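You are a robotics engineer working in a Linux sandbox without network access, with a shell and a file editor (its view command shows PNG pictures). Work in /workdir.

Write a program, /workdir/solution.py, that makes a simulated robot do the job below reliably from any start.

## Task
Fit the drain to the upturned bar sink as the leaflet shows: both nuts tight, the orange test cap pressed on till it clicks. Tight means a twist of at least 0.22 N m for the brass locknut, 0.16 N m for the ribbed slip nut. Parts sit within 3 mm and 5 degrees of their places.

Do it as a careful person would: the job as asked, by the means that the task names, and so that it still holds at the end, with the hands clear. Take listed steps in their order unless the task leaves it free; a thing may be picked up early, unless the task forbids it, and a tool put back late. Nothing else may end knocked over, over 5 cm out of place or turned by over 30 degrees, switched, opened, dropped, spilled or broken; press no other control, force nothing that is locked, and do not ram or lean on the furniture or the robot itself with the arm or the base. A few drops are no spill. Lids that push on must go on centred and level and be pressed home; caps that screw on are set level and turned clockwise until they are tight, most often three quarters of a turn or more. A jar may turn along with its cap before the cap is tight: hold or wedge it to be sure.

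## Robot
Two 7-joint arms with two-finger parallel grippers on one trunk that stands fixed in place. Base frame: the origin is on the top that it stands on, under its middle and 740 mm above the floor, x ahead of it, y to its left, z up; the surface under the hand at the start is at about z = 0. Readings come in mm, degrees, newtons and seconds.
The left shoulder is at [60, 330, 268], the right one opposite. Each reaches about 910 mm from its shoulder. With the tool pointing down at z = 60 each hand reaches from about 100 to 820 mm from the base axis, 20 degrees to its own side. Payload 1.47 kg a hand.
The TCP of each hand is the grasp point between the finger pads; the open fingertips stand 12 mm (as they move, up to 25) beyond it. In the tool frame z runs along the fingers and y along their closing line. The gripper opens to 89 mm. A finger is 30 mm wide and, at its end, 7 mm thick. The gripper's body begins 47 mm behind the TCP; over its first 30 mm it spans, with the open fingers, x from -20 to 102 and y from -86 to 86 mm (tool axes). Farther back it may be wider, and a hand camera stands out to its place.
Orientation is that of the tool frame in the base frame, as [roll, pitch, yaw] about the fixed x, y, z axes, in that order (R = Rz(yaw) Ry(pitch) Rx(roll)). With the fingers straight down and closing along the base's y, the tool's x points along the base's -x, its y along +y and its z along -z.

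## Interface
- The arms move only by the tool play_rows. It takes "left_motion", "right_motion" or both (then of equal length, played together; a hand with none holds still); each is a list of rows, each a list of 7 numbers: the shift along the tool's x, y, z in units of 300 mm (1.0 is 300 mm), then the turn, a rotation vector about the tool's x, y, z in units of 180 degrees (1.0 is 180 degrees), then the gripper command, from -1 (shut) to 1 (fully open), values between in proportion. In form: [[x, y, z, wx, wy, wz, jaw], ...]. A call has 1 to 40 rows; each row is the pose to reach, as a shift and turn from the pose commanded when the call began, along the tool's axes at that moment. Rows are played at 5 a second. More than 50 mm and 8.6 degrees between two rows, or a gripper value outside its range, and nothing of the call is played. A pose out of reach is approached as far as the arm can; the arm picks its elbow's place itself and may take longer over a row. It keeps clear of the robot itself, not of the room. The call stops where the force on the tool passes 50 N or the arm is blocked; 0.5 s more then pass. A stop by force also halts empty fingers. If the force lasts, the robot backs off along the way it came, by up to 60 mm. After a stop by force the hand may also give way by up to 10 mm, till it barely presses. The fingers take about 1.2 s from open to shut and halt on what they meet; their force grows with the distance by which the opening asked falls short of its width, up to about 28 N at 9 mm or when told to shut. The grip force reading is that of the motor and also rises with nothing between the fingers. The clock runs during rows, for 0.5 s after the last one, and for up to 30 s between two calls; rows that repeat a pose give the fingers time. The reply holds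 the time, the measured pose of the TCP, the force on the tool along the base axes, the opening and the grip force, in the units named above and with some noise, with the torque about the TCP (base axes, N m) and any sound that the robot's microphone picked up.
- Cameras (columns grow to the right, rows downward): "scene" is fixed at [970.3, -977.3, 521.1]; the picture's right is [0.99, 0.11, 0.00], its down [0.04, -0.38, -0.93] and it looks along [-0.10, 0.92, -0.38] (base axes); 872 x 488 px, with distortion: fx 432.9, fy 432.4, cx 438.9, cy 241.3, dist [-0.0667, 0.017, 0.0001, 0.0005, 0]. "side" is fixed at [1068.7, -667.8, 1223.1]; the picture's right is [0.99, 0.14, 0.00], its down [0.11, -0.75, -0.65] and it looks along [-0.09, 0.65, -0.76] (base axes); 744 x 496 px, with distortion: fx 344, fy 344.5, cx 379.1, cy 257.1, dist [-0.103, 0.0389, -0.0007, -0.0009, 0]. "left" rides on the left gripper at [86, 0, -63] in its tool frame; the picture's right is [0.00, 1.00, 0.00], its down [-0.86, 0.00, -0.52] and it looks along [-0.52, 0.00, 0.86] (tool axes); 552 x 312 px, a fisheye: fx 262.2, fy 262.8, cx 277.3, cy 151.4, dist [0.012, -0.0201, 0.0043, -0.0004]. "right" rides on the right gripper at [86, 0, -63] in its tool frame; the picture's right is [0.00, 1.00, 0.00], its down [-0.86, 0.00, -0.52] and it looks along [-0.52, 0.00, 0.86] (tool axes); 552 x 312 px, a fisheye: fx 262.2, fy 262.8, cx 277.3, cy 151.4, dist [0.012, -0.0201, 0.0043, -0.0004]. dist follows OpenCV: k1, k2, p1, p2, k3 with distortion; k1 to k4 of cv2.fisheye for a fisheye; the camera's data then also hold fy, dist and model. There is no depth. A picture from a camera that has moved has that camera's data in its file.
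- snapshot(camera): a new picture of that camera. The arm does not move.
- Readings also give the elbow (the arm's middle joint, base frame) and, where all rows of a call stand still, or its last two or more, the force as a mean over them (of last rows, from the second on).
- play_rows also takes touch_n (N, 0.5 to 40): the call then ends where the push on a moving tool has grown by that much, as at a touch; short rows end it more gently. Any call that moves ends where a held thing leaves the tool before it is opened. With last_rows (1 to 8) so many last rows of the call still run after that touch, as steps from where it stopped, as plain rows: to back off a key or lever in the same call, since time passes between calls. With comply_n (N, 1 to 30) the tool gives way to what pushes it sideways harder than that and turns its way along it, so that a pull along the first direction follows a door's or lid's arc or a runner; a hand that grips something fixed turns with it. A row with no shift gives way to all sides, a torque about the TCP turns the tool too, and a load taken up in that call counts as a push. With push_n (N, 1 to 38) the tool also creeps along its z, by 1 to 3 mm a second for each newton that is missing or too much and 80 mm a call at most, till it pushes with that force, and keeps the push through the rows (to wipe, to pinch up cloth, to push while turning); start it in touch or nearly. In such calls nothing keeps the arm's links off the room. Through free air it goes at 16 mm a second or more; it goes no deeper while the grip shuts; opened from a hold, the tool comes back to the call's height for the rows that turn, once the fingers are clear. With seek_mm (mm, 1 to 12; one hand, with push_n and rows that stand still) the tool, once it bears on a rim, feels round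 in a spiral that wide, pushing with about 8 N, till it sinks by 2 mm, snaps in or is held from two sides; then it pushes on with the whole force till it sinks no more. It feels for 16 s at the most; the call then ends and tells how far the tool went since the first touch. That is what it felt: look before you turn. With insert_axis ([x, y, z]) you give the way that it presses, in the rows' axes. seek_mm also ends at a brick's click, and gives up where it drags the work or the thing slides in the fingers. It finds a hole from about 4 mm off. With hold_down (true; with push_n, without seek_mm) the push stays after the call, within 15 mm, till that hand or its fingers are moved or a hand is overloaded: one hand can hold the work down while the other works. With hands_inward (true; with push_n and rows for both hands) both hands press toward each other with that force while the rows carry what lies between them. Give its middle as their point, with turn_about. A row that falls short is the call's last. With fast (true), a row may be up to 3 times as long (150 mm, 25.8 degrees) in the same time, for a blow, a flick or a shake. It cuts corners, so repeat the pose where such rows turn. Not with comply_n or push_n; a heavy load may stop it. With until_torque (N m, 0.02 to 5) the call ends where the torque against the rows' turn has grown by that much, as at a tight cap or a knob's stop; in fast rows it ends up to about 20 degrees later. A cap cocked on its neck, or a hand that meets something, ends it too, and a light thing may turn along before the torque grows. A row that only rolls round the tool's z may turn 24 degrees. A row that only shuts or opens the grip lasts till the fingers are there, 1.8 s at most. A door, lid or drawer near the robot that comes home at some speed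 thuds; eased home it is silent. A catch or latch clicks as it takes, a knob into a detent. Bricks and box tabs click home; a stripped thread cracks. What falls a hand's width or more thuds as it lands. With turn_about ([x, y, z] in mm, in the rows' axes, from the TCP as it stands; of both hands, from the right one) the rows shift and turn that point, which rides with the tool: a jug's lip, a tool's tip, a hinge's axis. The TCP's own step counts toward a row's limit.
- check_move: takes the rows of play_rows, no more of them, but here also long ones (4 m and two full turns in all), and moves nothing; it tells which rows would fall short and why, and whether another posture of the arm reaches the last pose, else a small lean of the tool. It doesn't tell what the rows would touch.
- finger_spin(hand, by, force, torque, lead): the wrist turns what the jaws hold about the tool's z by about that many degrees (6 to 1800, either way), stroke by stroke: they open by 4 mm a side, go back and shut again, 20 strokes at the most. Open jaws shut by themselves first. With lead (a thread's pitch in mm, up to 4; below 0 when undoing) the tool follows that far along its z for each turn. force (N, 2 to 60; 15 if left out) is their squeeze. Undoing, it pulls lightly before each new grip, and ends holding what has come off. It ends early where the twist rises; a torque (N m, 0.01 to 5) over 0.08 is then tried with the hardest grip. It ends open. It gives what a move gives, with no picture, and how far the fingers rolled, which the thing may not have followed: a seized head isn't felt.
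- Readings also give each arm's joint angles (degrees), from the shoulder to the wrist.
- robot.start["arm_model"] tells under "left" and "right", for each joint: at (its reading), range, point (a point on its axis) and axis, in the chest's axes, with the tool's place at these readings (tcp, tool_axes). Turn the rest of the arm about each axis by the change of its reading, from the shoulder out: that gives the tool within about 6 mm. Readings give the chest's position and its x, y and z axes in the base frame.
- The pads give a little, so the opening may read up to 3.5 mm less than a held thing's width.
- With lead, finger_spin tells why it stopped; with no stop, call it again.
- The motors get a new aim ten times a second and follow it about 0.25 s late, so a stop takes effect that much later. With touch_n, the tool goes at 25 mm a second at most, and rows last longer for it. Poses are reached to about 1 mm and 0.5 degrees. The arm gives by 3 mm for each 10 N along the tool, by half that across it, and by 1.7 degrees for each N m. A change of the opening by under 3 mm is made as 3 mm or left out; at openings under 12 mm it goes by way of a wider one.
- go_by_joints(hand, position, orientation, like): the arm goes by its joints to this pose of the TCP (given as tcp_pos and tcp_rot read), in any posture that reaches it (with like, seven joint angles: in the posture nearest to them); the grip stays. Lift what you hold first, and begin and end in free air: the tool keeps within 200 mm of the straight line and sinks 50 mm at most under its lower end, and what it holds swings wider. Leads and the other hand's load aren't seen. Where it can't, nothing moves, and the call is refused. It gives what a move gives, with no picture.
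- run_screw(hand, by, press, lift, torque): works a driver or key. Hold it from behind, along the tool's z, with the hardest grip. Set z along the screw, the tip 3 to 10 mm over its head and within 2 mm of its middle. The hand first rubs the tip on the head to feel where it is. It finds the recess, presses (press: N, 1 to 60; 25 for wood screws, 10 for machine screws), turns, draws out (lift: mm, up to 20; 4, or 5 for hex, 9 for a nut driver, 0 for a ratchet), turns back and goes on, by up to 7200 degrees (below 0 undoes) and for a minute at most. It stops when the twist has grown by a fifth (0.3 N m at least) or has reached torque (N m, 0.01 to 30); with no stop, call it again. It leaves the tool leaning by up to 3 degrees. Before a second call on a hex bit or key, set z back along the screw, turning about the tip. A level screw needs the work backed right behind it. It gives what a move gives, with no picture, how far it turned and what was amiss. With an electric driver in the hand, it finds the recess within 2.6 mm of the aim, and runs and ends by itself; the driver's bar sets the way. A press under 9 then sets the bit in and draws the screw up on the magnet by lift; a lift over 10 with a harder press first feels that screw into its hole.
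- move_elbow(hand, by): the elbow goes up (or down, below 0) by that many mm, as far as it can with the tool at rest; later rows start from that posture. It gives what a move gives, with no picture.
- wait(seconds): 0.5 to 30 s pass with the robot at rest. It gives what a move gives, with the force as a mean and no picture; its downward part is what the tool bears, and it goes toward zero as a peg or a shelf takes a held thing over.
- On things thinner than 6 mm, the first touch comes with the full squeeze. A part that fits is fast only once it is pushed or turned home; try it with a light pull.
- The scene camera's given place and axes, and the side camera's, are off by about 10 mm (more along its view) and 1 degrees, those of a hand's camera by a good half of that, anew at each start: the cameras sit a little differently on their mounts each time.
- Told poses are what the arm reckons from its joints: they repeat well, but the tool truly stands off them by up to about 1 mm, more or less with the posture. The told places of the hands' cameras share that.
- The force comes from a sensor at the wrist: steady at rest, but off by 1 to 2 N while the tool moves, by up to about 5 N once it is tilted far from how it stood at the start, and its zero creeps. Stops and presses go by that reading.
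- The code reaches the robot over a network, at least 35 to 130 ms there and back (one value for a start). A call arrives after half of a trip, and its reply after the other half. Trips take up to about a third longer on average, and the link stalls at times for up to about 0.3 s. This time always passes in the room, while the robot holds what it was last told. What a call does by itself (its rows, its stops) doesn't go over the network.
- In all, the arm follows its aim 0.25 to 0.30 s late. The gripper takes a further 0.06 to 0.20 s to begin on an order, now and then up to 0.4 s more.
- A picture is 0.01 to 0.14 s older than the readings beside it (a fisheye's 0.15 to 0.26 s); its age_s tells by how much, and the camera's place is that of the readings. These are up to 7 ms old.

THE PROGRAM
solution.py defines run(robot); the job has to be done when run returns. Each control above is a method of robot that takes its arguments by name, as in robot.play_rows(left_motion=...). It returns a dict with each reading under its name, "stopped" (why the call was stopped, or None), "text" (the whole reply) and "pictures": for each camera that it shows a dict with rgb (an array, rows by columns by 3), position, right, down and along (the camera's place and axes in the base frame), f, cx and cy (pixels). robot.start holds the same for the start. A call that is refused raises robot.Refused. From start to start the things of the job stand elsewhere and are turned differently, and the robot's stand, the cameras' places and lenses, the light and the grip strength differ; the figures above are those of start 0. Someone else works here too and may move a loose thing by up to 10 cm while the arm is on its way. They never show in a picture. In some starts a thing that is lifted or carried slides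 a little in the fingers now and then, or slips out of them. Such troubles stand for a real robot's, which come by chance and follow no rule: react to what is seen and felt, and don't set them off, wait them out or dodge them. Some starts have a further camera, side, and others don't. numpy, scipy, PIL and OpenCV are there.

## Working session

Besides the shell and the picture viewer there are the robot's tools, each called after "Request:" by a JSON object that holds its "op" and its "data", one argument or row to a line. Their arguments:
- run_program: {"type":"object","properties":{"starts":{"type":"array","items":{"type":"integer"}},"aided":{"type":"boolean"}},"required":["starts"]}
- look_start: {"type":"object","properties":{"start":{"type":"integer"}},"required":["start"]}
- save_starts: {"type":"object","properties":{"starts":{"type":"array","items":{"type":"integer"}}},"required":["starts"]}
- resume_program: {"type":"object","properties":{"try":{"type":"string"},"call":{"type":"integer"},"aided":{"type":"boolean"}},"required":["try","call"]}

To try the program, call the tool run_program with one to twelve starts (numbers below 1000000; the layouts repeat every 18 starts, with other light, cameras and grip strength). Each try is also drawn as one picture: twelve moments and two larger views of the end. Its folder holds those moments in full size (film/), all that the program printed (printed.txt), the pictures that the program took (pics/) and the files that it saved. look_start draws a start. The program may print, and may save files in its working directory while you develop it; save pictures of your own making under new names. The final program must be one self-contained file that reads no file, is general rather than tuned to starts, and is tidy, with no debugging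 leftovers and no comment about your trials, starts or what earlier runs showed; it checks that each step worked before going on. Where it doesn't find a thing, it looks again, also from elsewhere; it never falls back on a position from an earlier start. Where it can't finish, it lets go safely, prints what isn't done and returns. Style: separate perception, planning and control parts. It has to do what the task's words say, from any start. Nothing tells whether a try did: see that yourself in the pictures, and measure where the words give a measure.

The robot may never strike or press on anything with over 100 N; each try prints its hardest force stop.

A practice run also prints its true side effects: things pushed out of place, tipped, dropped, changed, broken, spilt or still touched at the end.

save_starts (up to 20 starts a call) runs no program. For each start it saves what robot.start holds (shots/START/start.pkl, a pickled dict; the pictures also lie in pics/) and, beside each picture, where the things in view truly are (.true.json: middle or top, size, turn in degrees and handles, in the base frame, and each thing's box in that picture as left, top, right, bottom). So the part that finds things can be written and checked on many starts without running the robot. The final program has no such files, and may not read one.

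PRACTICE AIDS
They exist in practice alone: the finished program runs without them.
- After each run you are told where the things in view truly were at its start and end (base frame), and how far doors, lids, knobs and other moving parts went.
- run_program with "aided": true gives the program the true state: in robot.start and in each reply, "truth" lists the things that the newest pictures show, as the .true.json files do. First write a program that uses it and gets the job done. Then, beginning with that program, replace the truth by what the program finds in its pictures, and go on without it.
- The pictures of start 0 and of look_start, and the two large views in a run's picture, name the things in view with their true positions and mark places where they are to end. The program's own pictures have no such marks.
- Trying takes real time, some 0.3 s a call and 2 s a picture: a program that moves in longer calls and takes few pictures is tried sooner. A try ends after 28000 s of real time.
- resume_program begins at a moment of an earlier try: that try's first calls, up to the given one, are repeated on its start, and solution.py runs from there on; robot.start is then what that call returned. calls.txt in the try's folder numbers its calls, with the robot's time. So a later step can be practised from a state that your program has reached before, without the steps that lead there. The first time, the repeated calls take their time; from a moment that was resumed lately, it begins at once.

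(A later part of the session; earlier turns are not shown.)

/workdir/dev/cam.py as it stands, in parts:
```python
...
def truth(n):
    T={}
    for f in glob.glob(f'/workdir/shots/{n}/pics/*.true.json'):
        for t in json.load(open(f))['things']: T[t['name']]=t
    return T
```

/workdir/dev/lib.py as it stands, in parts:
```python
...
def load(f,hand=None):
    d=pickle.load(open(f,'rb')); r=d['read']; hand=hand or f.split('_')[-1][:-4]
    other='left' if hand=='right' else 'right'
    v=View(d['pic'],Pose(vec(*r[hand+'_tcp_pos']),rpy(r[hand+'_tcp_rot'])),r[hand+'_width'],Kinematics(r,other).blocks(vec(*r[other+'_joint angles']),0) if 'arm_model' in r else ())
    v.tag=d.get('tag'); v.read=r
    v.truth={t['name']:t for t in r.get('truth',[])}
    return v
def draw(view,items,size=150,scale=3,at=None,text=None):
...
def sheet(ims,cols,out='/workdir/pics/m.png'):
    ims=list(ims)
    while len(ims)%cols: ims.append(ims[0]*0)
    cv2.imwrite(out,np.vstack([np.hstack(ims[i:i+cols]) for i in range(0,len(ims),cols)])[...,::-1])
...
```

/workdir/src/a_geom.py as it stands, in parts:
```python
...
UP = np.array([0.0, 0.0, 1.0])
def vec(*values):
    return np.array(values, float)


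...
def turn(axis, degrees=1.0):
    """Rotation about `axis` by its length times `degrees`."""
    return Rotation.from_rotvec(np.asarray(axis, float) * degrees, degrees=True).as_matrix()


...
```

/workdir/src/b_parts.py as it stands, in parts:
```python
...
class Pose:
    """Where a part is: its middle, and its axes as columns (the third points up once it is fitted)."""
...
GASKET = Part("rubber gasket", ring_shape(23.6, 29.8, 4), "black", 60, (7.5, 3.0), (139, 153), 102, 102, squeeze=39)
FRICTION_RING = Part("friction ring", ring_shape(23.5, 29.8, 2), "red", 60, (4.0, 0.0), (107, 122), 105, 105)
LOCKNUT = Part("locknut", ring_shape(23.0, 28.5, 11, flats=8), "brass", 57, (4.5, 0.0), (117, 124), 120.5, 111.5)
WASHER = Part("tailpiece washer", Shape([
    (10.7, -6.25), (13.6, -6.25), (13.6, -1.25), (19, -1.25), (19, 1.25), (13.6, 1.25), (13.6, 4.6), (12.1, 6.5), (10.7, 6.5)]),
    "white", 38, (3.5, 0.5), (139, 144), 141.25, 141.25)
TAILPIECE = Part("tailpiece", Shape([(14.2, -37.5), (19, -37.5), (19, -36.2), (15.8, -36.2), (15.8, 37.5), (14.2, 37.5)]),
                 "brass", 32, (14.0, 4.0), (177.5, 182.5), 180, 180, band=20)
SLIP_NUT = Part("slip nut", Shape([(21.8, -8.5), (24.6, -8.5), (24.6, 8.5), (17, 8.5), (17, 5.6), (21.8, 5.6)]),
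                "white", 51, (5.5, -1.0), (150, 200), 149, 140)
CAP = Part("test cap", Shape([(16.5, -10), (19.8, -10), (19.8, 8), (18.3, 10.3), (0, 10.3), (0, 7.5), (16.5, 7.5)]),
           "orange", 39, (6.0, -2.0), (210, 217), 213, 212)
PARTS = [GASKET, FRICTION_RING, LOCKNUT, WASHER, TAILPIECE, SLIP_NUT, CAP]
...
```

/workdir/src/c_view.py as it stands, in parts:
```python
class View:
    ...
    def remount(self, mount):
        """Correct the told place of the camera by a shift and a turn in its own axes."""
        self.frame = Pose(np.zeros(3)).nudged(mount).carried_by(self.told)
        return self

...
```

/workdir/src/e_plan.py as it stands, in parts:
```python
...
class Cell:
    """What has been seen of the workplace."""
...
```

```bash
cd /workdir; wc runs/025_start0/log.txt; cut -c1-230 runs/025_start0/log.txt | head -130
```

```text
  254  3687 20550 runs/025_start0/log.txt
#2 p0 4s start right c4/0 q[ 81 -17 -42  86  13  87 -50] [400.  -39.5 541.7] t149.0 y90 
#7 p1 11s start right c3/0 q[ 82  -8 -27  82 -28  86  51] [440.5 -20.  541.7] t149.0 y0 
#9 p2 12s find_sink ([499.1  32.9 140. ] t0.0 y17, 0.71) 
#9 p2 12s find_leaflet ([204.7 -41.5  -0. ] t0.0 y-2, 0.52) 
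#10 p2 14s start right c1/0 q[ 73   2 -26 102 -19  60  54] [483.5  32.9 345.1] t156.0 y0 
#13 p3 18s start right c2/0 q[ 59  20 -25  92   9  71 103] [503.3  21.3 239.6] t180.0 y-70 
#20 p4 25s start right c1/0 q[ 59  23 -25  87  10  72  13] [510.6  37.1 239.6] t180.0 y20 
#27 p5 33s start right c2/0 q[ 52  17 -20  96  19  67 -85] [502.   24.7 240. ] t168.0 y110 
#29 p6 34s calibrate ([-4.7  1.6 -7.6  0.4 -0.1  0.3], [491.6  36.8 140. ] t0.0 y17) 
#29 p6 34s find_leaflet ([198.5 -36.9   0. ] t0.0 y-0, 0.60) 
#29 p6 34s find_bench ([696.7 654.4   0. ] t0.0 y0, 0.35) 
#29 p6 34s spot_parts  cap[347 387  14]2 sket[ 608 -223   23]0 iece[471 311  41]1 ring[ 543 -307   22]0  nut[629 436  12]1 sher[473 476   9]14 knut[ 452 -256   27]0 
#29 p6 34s spot_parts  cap[347 387  14]2 sket[ 608 -223   23]0 iece[471 311  41]1 ring[ 543 -307   22]0  nut[629 436  12]1 sher[473 476   9]14 knut[ 452 -256   27]0 
#29 p6 34s leaflet_shift [ -0. -20.   0.] 
#33 p6 45s start right c5/0 q[ 57 -54  32 138  -4  85 -12] [141.9 -97.  270.5] t150.7 y90 
#35 p6 51s feel False right [142.2 -76.8 269.9] F[-0.1 -0.1  0. ] w40.0 short 0.6 
#58 p6 85s start left c22/6 q[-131   -5  166   95   -6   70   36] [519.   36.8 343.9] t168.0 y0 
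#65 p7 94s start left c9/0 q[-133   -9  165  104    3   67  101] [495.8  48.4 239.6] t180.0 y70 
#70 p8 100s start left c5/0 q[-133  -12  165  100    3   68   12] [503.2  32.6 239.6] t180.0 y-20 
#76 p9 108s start left c11/0 q[-137   -8  165  107   15   65  -89] [494.6  45.  240. ] t168.0 y-110 
#78 p10 109s calibrate ([ 4.3 -4.7 -1.  -0.2 -0.   0.1], [492.3  37.9 140. ] t0.0 y17) 
#78 p10 109s spot_parts  cap[347 387  14]2 sket[ 608 -223   23]0 iece[471 311  41]1 ring[ 543 -307   22]0  nut[629 436  12]1 sher[473 476   9]14 knut[ 452 -256   27]0 
#79 p10 113s park True left 
#83 p10 119s start right c8/0 q[ 143  -34 -122  101  -32   64  -58] [ 608.  -223.    39.4] t179.9 y90 
#86 p11 122s sight_again [ 607.9 -223.9   23. ] t0.0 y0 s=1.50| true [609.0, -223.0, 23.0] t0 y101.0 
#86 p11 122s look_closer [ 607.9 -223.9   23. ] t0.0 y0 
#86 p11 122s rail_bearing 101 
#86 p11 122s nearby_grasp opt c0 [ 607.9 -223.9   39.5] t180.0 y101 
#90 p12 126s sight_again [ 607.8 -223.5   23. ] t0.0 y0 s=1.64| true [609.0, -223.0, 23.0] t0 y101.0 
#90 p12 126s look_closer [ 607.8 -223.6   23. ] t0.0 y0 
#90 p12 126s rail_bearing 101 
#90 p12 126s nearby_grasp opt c0 [ 607.8 -223.6   39.5] t180.0 y101 
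#95 p12 135s feel False right [ 607.9 -223.9   39.4] F[0.  0.  0.3] w74.8 short 0.5 
#100 p13 141s shows_gasket True 
#102 p13 145s start right c7/0 q[ 82  27 -51  93  22  70 -64] [492.2  37.6 155.4] t179.6 y90 
#104 p14 146s shows_gasket True 
#104 p14 146s sight_stack [491.5  37.1 140. ] t0.0 y17 s=0.57| true [492.0, 37.0, 70.0] t0 y-74.0 
#111 p14 155s feel True right [492.2  37.3 157.9] F[1.1 0.  0.1] w39.5 short 3.3 
#115 p15 159s sight_on_stack rubber gasket [491.2  35.6 107.4] t13.0 y-7 s=1.44| true [492.0, 37.0, 111.0] t17 y92.0 
#115 p15 159s place False 
#115 p15 159s >> The rubber gasket is hung up.
#115 p15 159s >> Fitted: rubber gasket.
#116 p15 162s start right c2/0 q[  63   16  -64  120   18   54 -101] [ 543.4 -306.9   38.9] t179.9 y90 
#118 p16 163s sight_again [ 543.  -308.7   22. ] t0.0 y0 s=1.69| true [544.0, -308.0, 22.0] t0 y101.0 
#118 p16 163s look_closer [ 543.  -308.7   22. ] t0.0 y0 
#118 p16 163s rail_bearing 101 
#118 p16 163s nearby_grasp opt c0 [ 543.  -308.7   38.8] t180.0 y101 
#124 p17 168s sight_again [ 543.1 -308.    22. ] t0.0 y0 s=1.64| true [544.0, -308.0, 22.0] t0 y101.0 
#124 p17 168s look_closer [ 543.  -308.2   22. ] t0.0 y0 
#124 p17 168s rail_bearing 101 
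#124 p17 168s nearby_grasp opt c0 [ 543.  -308.2   38.8] t180.0 y101 
#129 p17 176s feel False right [ 542.9 -309.5   39.2] F[ 0.1 -0.3  0.4] w75.6 short 0.7 
#134 p18 182s sight_held friction ring from [ 1.3  0.  17.2] ax-0.3 to [ 1.1 -1.  18.9] t179.6 y101 s=1.76 ax-0.1 | true [ 1.8  0.4 17.2] 
#137 p18 188s start right c2/0 q[ 57  20 -19  94   7  68 -25] [492.   35.6 125.9] t179.6 y60 
#139 p19 189s sight_held friction ring from [ 1.1 -1.  18.9] ax-0.1 to [ 0.4 -0.9 19. ] t179.6 y101 s=1.72 ax-0.1 | true [ 1.4 -0.5 16.9] 
#139 p19 189s sight_stack [491.3  37.5 140. ] t0.0 y17 s=0.50| true [492.0, 37.0, 70.0] t0 y-74.0 
#146 p19 200s feel True right [491.8  36.9 140. ] F[-0.5 -0.2  0.4] w59.9 short 13.8 
#150 p20 204s sight_on_stack friction ring [491.1  36.2 110.9] t14.3 y-44 s=1.42| true [492.0, 37.0, 115.0] t17 y61.0 
#150 p20 204s place False 
#150 p20 204s >> The friction ring is hung up.
#150 p20 204s >> Fitted: friction ring.
#152 p20 208s start right c8/6 q[ 30  -9 -19 138  -4  50 -66] [ 451.7 -256.2   43.5] t179.5 y80 
#155 p21 212s sight_again [ 450.7 -255.3   26.5] t0.0 y11 s=1.27| true [452.0, -255.0, 27.0] t0 y101.0 
#155 p21 212s look_closer [ 450.7 -255.3   26.5] t0.0 y11 
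#155 p21 212s rail_bearing 101 
#155 p21 212s nearby_grasp opt c13 [ 450.7 -255.3   43.4] t180.0 y79 
#161 p22 217s sight_again [ 450.9 -255.    26.5] t0.0 y11 s=1.40| true [452.0, -255.0, 27.0] t0 y101.0 
#161 p22 217s look_closer [ 450.8 -255.1   26.5] t0.0 y11 
#161 p22 217s rail_bearing 101 
#161 p22 217s nearby_grasp opt c13 [ 450.8 -255.1   43.4] t180.0 y79 
#166 p22 225s feel False right [ 450.8 -254.8   42.6] F[-0.4 -0.1  0.4] w71.7 short 0.4 
#171 p23 231s sight_held locknut from [-0.3  0.  16.1] ax-0.3 to [-0.6 -0.8 17.4] t179.8 y68 s=1.83 ax0.2 | true [ 0.4  0.1 15.8] 
#175 p23 236s start right c2/0 q[ 32  19  10  93  -3  67 -17] [492.3  37.5 134.4] t179.8 y60 
#177 p24 237s sight_held locknut from [-0.6 -0.8 17.4] ax0.2 to [-1.1 -1.  17.6] t179.7 y68 s=1.76 ax0.3 | true [-0.3 -0.2 16. ] 
#177 p24 237s sight_stack [491.4  37.4 140. ] t0.0 y17 s=0.53| true [492.0, 37.0, 70.0] t0 y-74.0 
#181 p24 246s feel True right [493.   37.8 139.2] F[ 0.  -0.4  0.3] w57.1 short 4.6 
#185 p25 250s sight_on_stack locknut [491.9  37.3 119.4] t0.1 y-8 s=1.47| true [493.0, 38.0, 120.0] t0 y82.0 
#185 p25 250s place True 
#186 p25 256s start right c2/0 q[  32   18   11   84   -3   78 -152] [491.4  37.4 137.8] t180.0 y-105 
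#189 p26 258s sight_stack [491.9  38.  140. ] t0.0 y17 s=0.67| true [493.0, 38.0, 70.0] t0 y-74.0 
#194 p26 267s feel False right [492.2  37.8 137.9] F[-0.2 -0.5  0.6] w67.5 short 0.4 
#195 p26 270s grip right [492.2  37.8 137.8] F[-0.5 -0.3  0.7] w57.1 idle 0.01 
#196 p26 273s advance 270 turned 270 z117.8 tw 0.02 F[ 0.8 -2.7  0.8] 
#199 p26 280s grip right [492.6  37.  137.1] F[ 1.3 -2.2  2.2] w57.1 idle -0.00 
#200 p26 284s advance 270 turned 540 z116.2 tw 0.03 F[ 0.4 -1.4  2.6] 
#203 p26 290s grip right [491.7  36.8 134.6] F[-0.8 -2.6  1.2] w57.1 idle 0.01 
#204 p26 294s advance 270 turned 810 z114.6 tw 0.03 F[-0.9 -2.9  0.9] 
#207 p26 301s grip right [492.3  37.  133.1] F[-0.9 -3.2  1.4] w57.1 idle 0.01 
#208 p26 305s advance 270 turned 1080 z112.9 tw 0.02 F[-0.8 -3.1  1.2] 
#211 p26 312s grip right [492.6  37.  131.8] F[ 2.  -1.3  0.3] w57.1 idle 0.00 
#212 p26 315s advance 270 turned 1350 z111.5 tw 0.03 F[-1.5 -2.6  2.1] 
#215 p26 322s grip right [492.4  37.3 130.4] F[-1.1 -3.4  2.3] w57.1 idle 0.01 
#216 p26 324s advance 112 turned 1462 z111.5 tw -0.09 F[-3.4  0.9  0.1] 
#217 p26 325s advance 115 turned 1465 z111.5 tw 0.06 F[-3.7  1.1  3.8] 
#218 p26 326s advance 118 turned 1468 z111.5 tw 0.07 F[-2.2  1.8  1.9] 
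#219 p26 327s advance 121 turned 1471 z111.5 tw 0.46 F[-2.8  1.1  3.5] 
#220 p26 328s advance 124 turned 1474 z111.5 tw 0.68 F[-2.9  0.6  4.3] 
#225 p27 334s sight_on_stack locknut [491.6  38.1 110.4] t0.5 y95 s=1.63| true [492.0, 38.0, 111.0] t0 y50.0 
#226 p27 336s screw_down True 
#226 p27 336s >> Fitted: locknut.
#227 p27 340s start left c3/1 q[-160  -14  128  120   25   63   45] [473.2 480.5  29.2] t165.9 y90 
#230 p28 343s sight_again [473.5 483.9   6.2] t0.0 y1 s=1.21| true [474.0, 485.0, 6.0] t0 y35.0 
#230 p28 343s look_closer [473.5 483.9   6.2] t0.0 y1 
#230 p28 343s nearby_grasp opt c0 [473.5 483.9  26.8] t180.0 y90 
#236 p29 349s sight_again [473.5 484.8   6.2] t0.0 y1 s=1.21| true [474.0, 485.0, 6.0] t0 y35.0 
#236 p29 349s look_closer [473.4 484.5   6.2] t0.0 y1 
#236 p29 349s nearby_grasp opt c0 [473.4 484.5  26.8] t180.0 y90 
#241 p29 357s feel False left [473.5 484.5  26.8] F[-0.1 -0.6  0.1] w53.2 short 0.4 
#246 p30 362s sight_held tailpiece washer from [ 0.  -0.  20.6] ax-0.1 to [-0.1 -0.  21.6] t179.2 y89 s=1.40 ax0.8 | true [ 0.4  0.9 20.1] 
#248 p30 369s park True right 
#252 p30 377s start left c9/0 q[-133  -11  165  104    3   66 -148] [492.1  38.  160.6] t179.2 y180 
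#254 p31 378s sight_held tailpiece washer from [-0.1 -0.  21.6] ax0.8 to [-0.6 -0.2 22. ] t178.8 y89 s=1.19 ax1.2 | true [ 0.1 -0.6 20.6] 
#254 p31 378s sight_stack [492.3  39.2 140. ] t0.0 y17 s=0.53| true [492.0, 38.0, 70.0] t0 y-84.0 
#261 p31 387s feel False left [492.7  39.3 163.7] F[0.4 0.4 3.2] w37.5 short 2.7 
#265 p32 391s sight_on_stack tailpiece washer [491.9  38.8 140. ] t0.5 y91 s=1.52| true [492.0, 38.0, 141.0] t0 y125.0 
#265 p32 391s place True 
#265 p32 391s >> Fitted: tailpiece washer.
#269 p32 402s start left c20/11 q[-109  -23  101  115   25   76   -4] [473.4 311.5  70.8] t167.6 y15 
#272 p33 404s sight_again [470.2 309.2  46.5] t0.0 y0 s=1.59| true [472.0, 310.0, 47.0] t0 y163.0 
#272 p33 404s look_closer [470.2 309.2  46.5] t0.0 y0 
#272 p33 404s nearby_grasp opt c11 [472.3 309.8  76.8] t168.0 y15 
#278 p34 411s sight_again [471.1 309.7  46.5] t0.0 y0 s=1.54| true [472.0, 310.0, 47.0] t0 y163.0 
#278 p34 411s look_closer [470.6 309.5  46.5] t0.0 y0 
#278 p34 411s nearby_grasp opt c11 [472.7 310.1  76.8] t168.0 y15 
#283 p34 420s feel False left [472.8 310.8  76.9] F[-0.3  0.1 -0.2] w46.8 short 0.4 
#288 p35 426s sight_held tailpiece from [ 3.9  0.  30.2] ax-11.8 to [ 4.1  0.2 31.2] t168.8 y15 s=1.60 ax-11.1 | true [ 5.6  0.5 30.1] 
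#290 p35 430s start left c2/0 q[-120  -20  145   85   16   88   23] [494.4  39.3 208.9] t168.8 y0 
#292 p36 431s sight_held tailpiece from [ 4.1  0.2 31.2] ax-11.1 to [ 4.2  0.  31. ] t169.1 y15 s=1.53 ax-10.8 | true [ 5.   0.3 29.8] 
#292 p36 431s sight_stack [490.9  38.9 140. ] t0.0 y17 s=0.43| true [492.0, 38.0, 70.0] t0 y-84.0 
#299 p36 441s feel True left [492.9  38.4 210.4] F[0.  0.2 0.2] w31.6 short 1.5 
```

View /workdir/runs/025_start0/film.png

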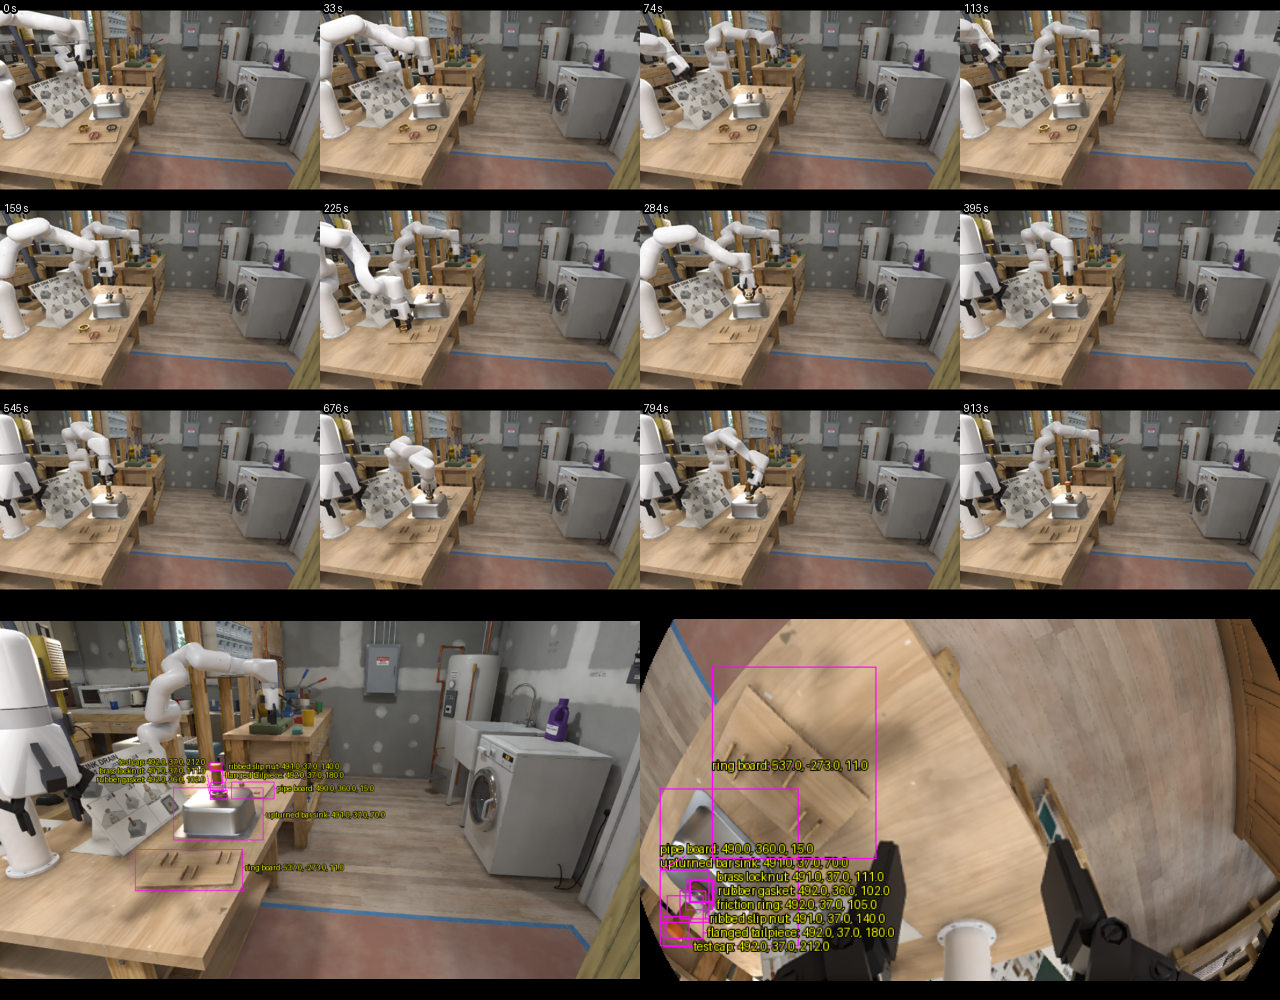

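```bash
cd /workdir; cut -c1-200 runs/025_start0/log.txt | tail -n +131; ls runs/025_start0 | head -70 | tr '\n' ' '; tail -5 runs/025_start0/calls.txt; ls -la --time-style=full-iso runs/025_start0 | awk '{print $7,$9}' | cut -c1-8,19- | head -70 | tr '\n' ';'
```

```text
#303 p37 445s sight_on_stack tailpiece [490.6  38.4 179.7] t1.0 y-15 s=1.54| true [492.0, 38.0, 180.0] t0 y148.0 
#303 p37 445s place True 
#303 p37 445s >> Fitted: tailpiece.
#306 p37 450s start left c3/0 q[-159  -29  143   99   20   58   -9] [628.8 436.2  29.2] t178.8 y15 
#309 p38 452s sight_again [629.6 443.1   3.6] t0.0 y1 s=1.53| true [633.0, 443.0, 9.0] t0 y-54.0 
#309 p38 452s look_closer [629.6 443.1   3.5] t0.0 y1 
#309 p38 452s nearby_grasp opt c0 [629.6 443.1  24. ] t180.0 y15 
#315 p39 458s sight_again [629.1 443.1   3.9] t0.0 y1 s=1.44| true [633.0, 443.0, 9.0] t0 y-54.0 
#315 p39 458s look_closer [631.8 443.    8.5] t0.0 y1 
#315 p39 458s nearby_grasp opt c0 [631.8 443.   25.5] t180.0 y15 
#317 p39 464s feel False left [631.9 443.1  24.9] F[-0.6  0.  -0.2] w65.5 short 0.6 
#322 p40 470s sight_held slip nut from [-0.1  0.  16.4] ax-0.2 to [-4.5 -0.2 21.7] t179.6 y14 s=1.59 ax0.4 | true [ 0.4  0.4 16.2] 
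#324 p40 474s start left c11/0 q[-132   -9  165   94    2   78    2] [494.6  36.6 175.3] t179.6 y-30 
#326 p41 475s sight_held slip nut from [-4.5 -0.2 21.7] ax0.4 to [-4.8 -0.2 21.6] t179.7 y14 s=1.58 ax0.2 | true [-0.   0.6 17.1] 
#326 p41 475s sight_stack [491.3  39.2 140. ] t0.0 y17 s=0.54| true [492.0, 38.0, 70.0] t0 y-84.0 
#333 p41 487s feel True left [495.4  36.  228.9] F[-0.4  0.2  0.5] w50.4 short 54.2 
#336 p41 490s feel True left [496.7  35.2 228.6] F[-0.5  0.1  0.3] w50.4 short 53.9 
#339 p41 494s feel True left [493.6  35.6 228.6] F[-0.5 -0.1  0.4] w50.4 short 53.9 
#342 p41 497s feel True left [496.   37.4 228.5] F[-0.4  0.2  0.3] w50.4 short 53.8 
#345 p41 501s feel True left [495.   34.4 228.9] F[-0.5  0.1  0.4] w50.4 short 54.2 
#348 p41 504s feel True left [494.4  36.6 228.5] F[-0.3  0.   0.3] w50.4 short 53.8 
#351 p41 507s feel True left [496.1  34.9 228.7] F[-0.6  0.1  0.6] w50.4 short 54.0 
#354 p41 511s feel True left [497.7  37.2 228.3] F[-0.6  0.1  0.2] w50.4 short 53.6 
#357 p41 514s feel True left [493.7  34.4 228.7] F[-0.3  0.1  0.6] w50.4 short 54.0 
#360 p41 517s feel True left [494.6  37.7 228.6] F[-0.4  0.   0.4] w50.4 short 53.9 
#363 p41 521s feel True left [495.6  33.9 228.6] F[-0.4  0.   0.4] w50.4 short 53.9 
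#366 p41 524s feel True left [492.8  36.7 228.7] F[-0.5 -0.1  0.4] w50.4 short 54.0 
#369 p41 528s feel True left [497.2  34.7 228.5] F[-0.5  0.2  0.4] w50.4 short 53.8 
#371 p41 530s >> Setback: the slip nut did not go on.
#376 p41 536s start left c9/0 q[-133   -9  165   93    2   78    2] [495.2  36.6 175.2] t179.7 y-30 
#378 p42 537s sight_held slip nut from [-4.8 -0.2 21.6] ax0.2 to [-4.6 -0.3 21.2] t178.8 y14 s=1.56 ax1.2 | true [ 0.2  0.5 16.2] 
#378 p42 537s sight_stack [491.8  39.3 140. ] t0.0 y17 s=0.53| true [492.0, 38.0, 70.0] t0 y-84.0 
#382 p42 545s feel True left [496.1  35.6 228.5] F[-0.5 -0.1  0.4] w50.4 short 52.9 
#385 p42 548s feel True left [497.2  35.5 228.7] F[-0.4 -0.1  0.3] w50.4 short 53.1 
#388 p42 552s feel True left [495.   35.7 228.5] F[-0.3 -0.1  0.2] w50.4 short 52.9 
#391 p42 555s feel True left [496.7  37.4 228.7] F[-0.3 -0.2  0.3] w50.4 short 53.1 
#394 p42 559s feel True left [495.3  33.7 228.2] F[-0.3 -0.1  0.7] w50.4 short 52.6 
#397 p42 562s feel True left [495.6  36.4 228.5] F[-0.3 -0.1  0.5] w50.4 short 52.9 
#400 p42 566s feel True left [497.   35.  228.3] F[-0.4  0.   0.4] w50.4 short 52.7 
#403 p42 569s feel True left [497.7  37.3 228.5] F[-0.4  0.1  0.6] w50.4 short 52.9 
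#406 p42 572s feel True left [494.5  34.4 228.4] F[-0.4 -0.1  0.4] w50.4 short 52.8 
#409 p42 576s feel True left [496.   37.9 228.5] F[-0.6 -0.2  0.7] w50.4 short 52.9 
#412 p42 579s feel True left [496.   33.3 228.6] F[-0.6  0.2  0.3] w50.4 short 53.0 
#415 p42 582s feel True left [494.1  36.4 228.3] F[-0.4 -0.1  0.3] w50.4 short 52.7 
#418 p42 586s feel True left [498.3  34.8 228.7] F[-0.7  0.   0.5] w50.4 short 53.1 
#420 p42 588s >> Setback: the slip nut did not go on.
#423 p42 592s start left c10/0 q[-132   -8  165   95    2   76    3] [495.3  36.8 175.6] t178.8 y-30 
#425 p43 593s sight_held slip nut from [-4.6 -0.3 21.2] ax1.2 to [-4.2 -0.4 21.2] t178.0 y14 s=1.57 ax1.9 | true [ 0.8  0.2 16.8] 
#425 p43 593s sight_stack [492.2  39.1 140. ] t0.0 y17 s=0.51| true [492.0, 38.0, 70.0] t0 y-84.0 
#432 p43 604s feel True left [496.4  36.1 228.7] F[-0.2  0.   0.8] w50.4 short 52.6 
#435 p43 607s feel True left [497.5  35.7 228.4] F[-0.5  0.1  0.6] w50.4 short 52.3 
#438 p43 611s feel True left [494.2  36.1 228.4] F[-0.6 -0.1  0.3] w50.1 short 52.3 
#441 p43 614s feel True left [496.9  37.2 228.5] F[-0.1 -0.1  0.2] w50.1 short 52.4 
#444 p43 618s feel True left [495.7  34.5 228.6] F[-0.4  0.1  0.5] w50.1 short 52.5 
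#447 p43 621s feel True left [495.4  36.8 228.5] F[-0.4  0.   0.6] w50.1 short 52.4 
#450 p43 624s feel True left [496.7  35.  228.5] F[-0.6  0.   0.3] w50.1 short 52.4 
#453 p43 628s feel True left [498.4  37.2 229. ] F[-0.5 -0.2  0.4] w50.1 short 52.9 
#456 p43 631s feel True left [494.3  34.9 228.3] F[-0.4 -0.1  0.3] w50.1 short 52.2 
#459 p43 635s feel True left [496.   38.1 228.6] F[-0.2 -0.1  0.3] w50.1 short 52.5 
#462 p43 638s feel True left [495.7  33.3 228.5] F[-0.5 -0.1  0.2] w50.1 short 52.4 
#465 p43 648s feel False left [493.9  37.9 175.4] F[-0.3 -0.4 -0.4] w50.1 short 1.0 
#469 p44 652s sight_on_stack slip nut [491.6  39.  149.6] t0.7 y-44 s=1.64| true [492.0, 38.0, 149.0] t0 y-101.0 
#469 p44 652s place True 
#473 p44 658s start left c4/0 q[-135  -20  137   91   47   95   57] [492.2  30.2 161. ] t142.0 y-90 
#476 p45 660s sight_stack [491.1  37.4 140. ] t0.0 y17 s=0.46| true [492.0, 38.0, 70.0] t0 y-84.0 
#481 p45 669s feel False left [495.6  44.7 160.9] F[-0.4 -0.2 -0.1] w62.4 short 0.4 
#482 p45 671s grip left [495.7  45.  161.1] F[ 0.  -0.5  0.3] w50.1 idle 0.04 
#483 p45 676s advance 120 turned 120 z148.8 tw -0.04 F[-1.3  2.6 -0.3] 
#486 p45 683s grip left [495.8  45.  160.3] F[-0.3 -0.2  0.2] w49.6 idle 0.05 
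#487 p45 688s advance 120 turned 240 z148.1 tw -0.07 F[ 1.7  1.7 -0.6] 
#490 p45 696s grip left [495.9  45.4 159.7] F[ 2.2 -0.8 -0.1] w49.6 idle 0.05 
#491 p45 701s advance 120 turned 360 z147.4 tw -0.06 F[-1.8  3.  -0.5] 
#494 p45 708s grip left [495.3  45.1 159. ] F[-0.4 -0.2  0.1] w49.6 idle 0.02 
#495 p45 713s advance 120 turned 480 z146.7 tw -0.04 F[-1.8  2.6 -0.5] 
#498 p45 721s grip left [496.   45.1 158.7] F[-0.2  0.   0.1] w49.6 idle 0.05 
#499 p45 726s advance 120 turned 600 z146.0 tw -0.10 F[0.  2.6 1.7] 
#502 p45 733s grip left [495.9  45.5 157.4] F[-0.2  0.   0. ] w49.6 idle 0.04 
#503 p45 738s advance 120 turned 720 z145.3 tw -0.01 F[-1.9  3.1 -0.6] 
#506 p45 746s grip left [495.5  45.2 156.6] F[-0.6  0.   0.1] w49.6 idle 0.03 
#507 p45 751s advance 120 turned 840 z144.5 tw -0.03 F[-1.   2.2 -0.2] 
#510 p45 758s grip left [495.2  45.3 156.2] F[-0.5  0.   0.3] w49.3 idle 0.06 
#511 p45 764s advance 120 turned 960 z143.8 tw -0.05 F[-1.6  2.9 -0.6] 
#514 p45 771s grip left [495.3  45.2 155.5] F[-0.6  0.1 -0.1] w49.3 idle 0.09 
#515 p45 776s advance 120 turned 1080 z143.1 tw -0.04 F[-1.   4.8 -0.5] 
#518 p45 784s grip left [495.3  45.  154.5] F[-0.5  0.1  0.1] w49.3 idle 0.06 
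#519 p45 788s advance 120 turned 1200 z142.4 tw -0.06 F[-1.5  2.6 -0.7] 
#522 p45 796s grip left [494.9  44.5 153.6] F[-0.5  0.1 -0.1] w49.3 idle 0.05 
#523 p45 801s advance 120 turned 1320 z141.7 tw -0.06 F[-1.2  2.2  0.1] 
#526 p45 808s grip left [495.6  45.4 153. ] F[-0.6  0.2 -0.1] w49.3 idle 0.08 
#527 p45 813s advance 106 turned 1426 z141.0 tw -0.31 F[-1.2 -0.7 -0.7] 
#528 p45 814s advance 109 turned 1429 z141.0 tw 0.16 F[-0.2 -3.   4. ] 
#529 p45 815s advance 112 turned 1432 z141.0 tw 0.20 F[-0.8 -2.4  4.7] 
#530 p45 816s advance 115 turned 1435 z141.0 tw 0.15 F[-0.8 -2.9  4.2] 
#531 p45 817s advance 118 turned 1438 z141.0 tw 0.44 F[-0.6 -2.6  4. ] 
#532 p45 818s advance 121 turned 1441 z140.9 tw 0.75 F[-0.5 -2.3  4.2] 
#537 p46 827s sight_on_stack slip nut [491.4  37.3 140.5] t0.4 y-39 s=1.18| true [491.0, 37.0, 140.0] t0 y-102.0 
#538 p46 829s screw_down True 
#538 p46 829s >> Fitted: slip nut.
#540 p46 835s start left c32/23 q[-108  -23   72  139   38   76   14] [348.2 395.   30.2] t154.7 y74 [3s]
#543 p47 837s sight_again [345.4 391.2  10. ] t0.0 y-0 s=1.71| true [346.0, 393.0, 10.0] t0 y-162.0 
#543 p47 837s look_closer [345.4 391.2  10. ] t0.0 y0 
#543 p47 837s nearby_grasp opt c11 [346.4 394.9  28.1] t168.0 y75 
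#546 p48 840s sight_again [345.4 392.7  10. ] t0.0 y0 s=1.60| true [346.0, 393.0, 10.0] t0 y-162.0 
#546 p48 840s look_closer [345.4 392.5  10. ] t0.0 y0 
#546 p48 840s nearby_grasp opt c11 [346.4 396.2  28.1] t168.0 y75 
#548 p48 846s feel False left [346.1 396.1  28.7] F[-0.4  0.  -0.2] w53.5 short 0.7 
#553 p49 852s sight_held test cap from [ 0.2  0.  19.1] ax-11.7 to [-0.5  0.1 20.5] t168.0 y75 s=1.43 ax-11.8 | true [ 1.3  0.4 18.7] 
#557 p49 860s start left c5/0 q[-136  -21  166   75    5   96    1] [495.3  35.2 230. ] t168.0 y-30 
#559 p50 862s sight_held test cap from [-0.5  0.1 20.5] ax-11.8 to [-0.4 -0.3 21.4] t167.8 y75 s=1.62 ax-12.1 | true [ 1.4  0.5 18.9] 
#559 p50 862s sight_stack [490.5  38.8 140. ] t0.0 y17 s=0.51| true [491.0, 37.0, 70.0] t0 y-85.0 
#566 p50 871s feel True left [495.7  36.  245.5] F[-0.5 -0.2 -0.6] w40.0 short 14.6 
#569 p50 874s feel True left [495.2  35.9 243.3] F[-1.  -0.1 -0.6] w40.0 short 12.4 
#572 p50 879s feel False left [494.7  35.8 231.3] F[-0.4 -0.1  0. ] w40.0 short 1.0 
#576 p51 883s sight_on_stack test cap [490.3  37.9 210.8] t0.4 y-105 s=1.69| true [492.0, 37.0, 213.0] t0 y92.0 
#576 p51 883s place True 
#578 p51 886s park True left 
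#579 p51 889s start right c2/0 q[45 18 -5 80  2 82 10] [490.2  37.9 230.4] t180.0 y30 
#583 p51 896s feel True right [490.2  38.2 247. ] F[-0.4 -0.1  1.8] w0.0 short 7.6 
#590 p51 903s    text play_rows ['heard: snap']
#594 p52 908s sight_on_stack test cap [490.8  37.2 211.9] t0.7 y-105 s=1.67| true [492.0, 37.0, 212.0] t0 y92.0 
#594 p52 908s press_cap True 
#594 p52 908s >> Fitted: test cap.
#596 p52 912s park True right 
#597 p52 913s park True left 
calls.txt film film.png log.txt p_001_right.pkl p_002_right.pkl p_003_right.pkl p_004_right.pkl p_005_right.pkl p_006_right.pkl p_007_left.pkl p_008_left.pkl p_009_left.pkl p_010_left.pkl p_011_right.pkl p_012_right.pkl p_013_right.pkl p_014_right.pkl p_015_right.pkl p_016_right.pkl p_017_right.pkl p_018_right.pkl p_019_right.pkl p_020_right.pkl p_021_right.pkl p_022_right.pkl p_023_right.pkl p_024_right.pkl p_025_right.pkl p_026_right.pkl p_027_right.pkl p_028_left.pkl p_029_left.pkl p_030_left.pkl p_031_left.pkl p_032_left.pkl p_033_left.pkl p_034_left.pkl p_035_left.pkl p_036_left.pkl p_037_left.pkl p_038_left.pkl p_039_left.pkl p_040_left.pkl p_041_left.pkl p_042_left.pkl p_043_left.pkl p_044_left.pkl p_045_left.pkl p_046_left.pkl p_047_left.pkl p_048_left.pkl p_049_left.pkl p_050_left.pkl p_051_left.pkl p_052_right.pkl pics printed.txt solution.py 593 907.5 s wait
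594 907.6 s snapshot
595 909.5 s go_by_joints
596 911.9 s go_by_joints
597 912.9 s go_by_joints
 ;15:41:30 .;15:04:47 ..;00:00:00 calls.txt;15:41:30 film;00:00:00 film.png;15:40:50 log.txt;15:05:00 p_001_right.pkl;15:05:11 p_002_right.pkl;15:05:19 p_003_right.pkl;15:05:27 p_004_right.pkl;15:05:41 p_005_right.pkl;15:05:57 p_006_right.pkl;15:07:36 p_007_left.pkl;15:07:47 p_008_left.pkl;15:07:56 p_009_left.pkl;15:08:05 p_010_left.pkl;15:08:22 p_011_right.pkl;15:08:29 p_012_right.pkl;15:08:50 p_013_right.pkl;15:09:04 p_014_right.pkl;15:09:34 p_015_right.pkl;15:09:41 p_016_right.pkl;15:09:50 p_017_right.pkl;15:10:13 p_018_right.pkl;15:10:35 p_019_right.pkl;15:11:13 p_020_right.pkl;15:11:25 p_021_right.pkl;15:11:32 p_022_right.pkl;15:11:55 p_023_right.pkl;15:12:12 p_024_right.pkl;15:12:37 p_025_right.pkl;15:12:46 p_026_right.pkl;15:15:59 p_027_right.pkl;15:16:12 p_028_left.pkl;15:16:19 p_029_left.pkl;15:16:41 p_030_left.pkl;15:17:14 p_031_left.pkl;15:17:45 p_032_left.pkl;15:18:03 p_033_left.pkl;15:18:13 p_034_left.pkl;15:18:41 p_035_left.pkl;15:18:56 p_036_left.pkl;15:19:29 p_037_left.pkl;15:19:38 p_038_left.pkl;15:19:47 p_039_left.pkl;15:20:10 p_040_left.pkl;15:20:23 p_041_left.pkl;15:21:54 p_042_left.pkl;15:24:40 p_043_left.pkl;15:27:49 p_044_left.pkl;15:28:02 p_045_left.pkl;15:37:47 p_046_left.pkl;15:38:01 p_047_left.pkl;15:38:07 p_048_left.pkl;15:38:24 p_049_left.pkl;15:38:47 p_050_left.pkl;15:39:44 p_051_left.pkl;15:40:43 p_052_right.pkl;15:40:43 pics;15:40:50 printed.txt;15:04:47 solution.py;
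```

```bash
cd /workdir; for d in runs/021_*; do echo $d $(ls -l --time-style=full-iso $d/p_001* | awk '{print $7}' | cut -c1-8) $(ls -l --time-style=full-iso $d/printed.txt | awk '{print $7}' | cut -c1-8); done
cat > dev/v.py <<'E'
exec(open('/workdir/dev/lib.py').read())
NAMES={GASKET:'rubber gasket',FRICTION_RING:'friction ring',LOCKNUT:'brass locknut',WASHER:'tailpiece washer',TAILPIECE:'flanged tailpiece',SLIP_NUT:'ribbed slip nut',CAP:'test cap'}
def pic(run,i):
    f=glob.glob(f'/workdir/runs/{run if "_" in run else run+"*"}/p_{int(i):03d}_*.pkl')[0]; v=load(f); d=pickle.load(open(f,'rb'))
    if d.get('mount') is not None: v.remount(d['mount'])
    s=d['state']; P=lambda p:p and Pose(*p); c=Cell(P(s['bench']),P(s['leaflet']),P(s['sink']),{PARTS[k]:P(p) for k,p in s['loose'].items()},{PARTS[k]:P(p) for k,p in s['fitted'].items()})
    v.cell=c; v.held=s['grasp'] and (PARTS[s['grasp'][0]],P(s['grasp'][1])); v.mount=d.get('mount'); return v
def tpose(v,part):
    t=v.truth[NAMES[part]]; return Pose(vec(*t['centre']),turn(UP,t['yaw'])@turn((t['tilt'],0,0)))
E
cat > dev/g1.py <<'E'
exec(open('/workdir/dev/v.py').read())
ims=[]
for i in (38,39,40,41):
    v=pic('025',i); p=tpose(v,SLIP_NUT); sz=[110,150,200,200][i-38]
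    ims.append(cv2.resize(draw(v,[],size=sz,at=p.centre),(400,400)))
for i in (38,39,40,41):
    v=pic('025',i); p=tpose(v,SLIP_NUT); sz=[110,150,200,200][i-38]
    ims.append(cv2.resize(draw(v,[(SLIP_NUT.shape,p)],size=sz),(400,400)))
sheet(ims,4)
E
python dev/g1.py
```

```text
runs/021_start1 14:11:49 14:12:35
runs/021_start10 14:13:05 14:13:44
runs/021_start11 14:12:25 14:13:09
runs/021_start12 14:12:37 14:13:16
runs/021_start13 14:12:28 14:13:12
runs/021_start15 14:13:45 14:14:20
runs/021_start16 14:13:02 14:13:40
runs/021_start17 14:13:06 14:13:46
runs/021_start2 14:12:28 14:13:12
runs/021_start4 14:11:47 14:12:29
runs/021_start5 14:11:58 14:12:40
runs/021_start7 14:11:51 14:12:34
```

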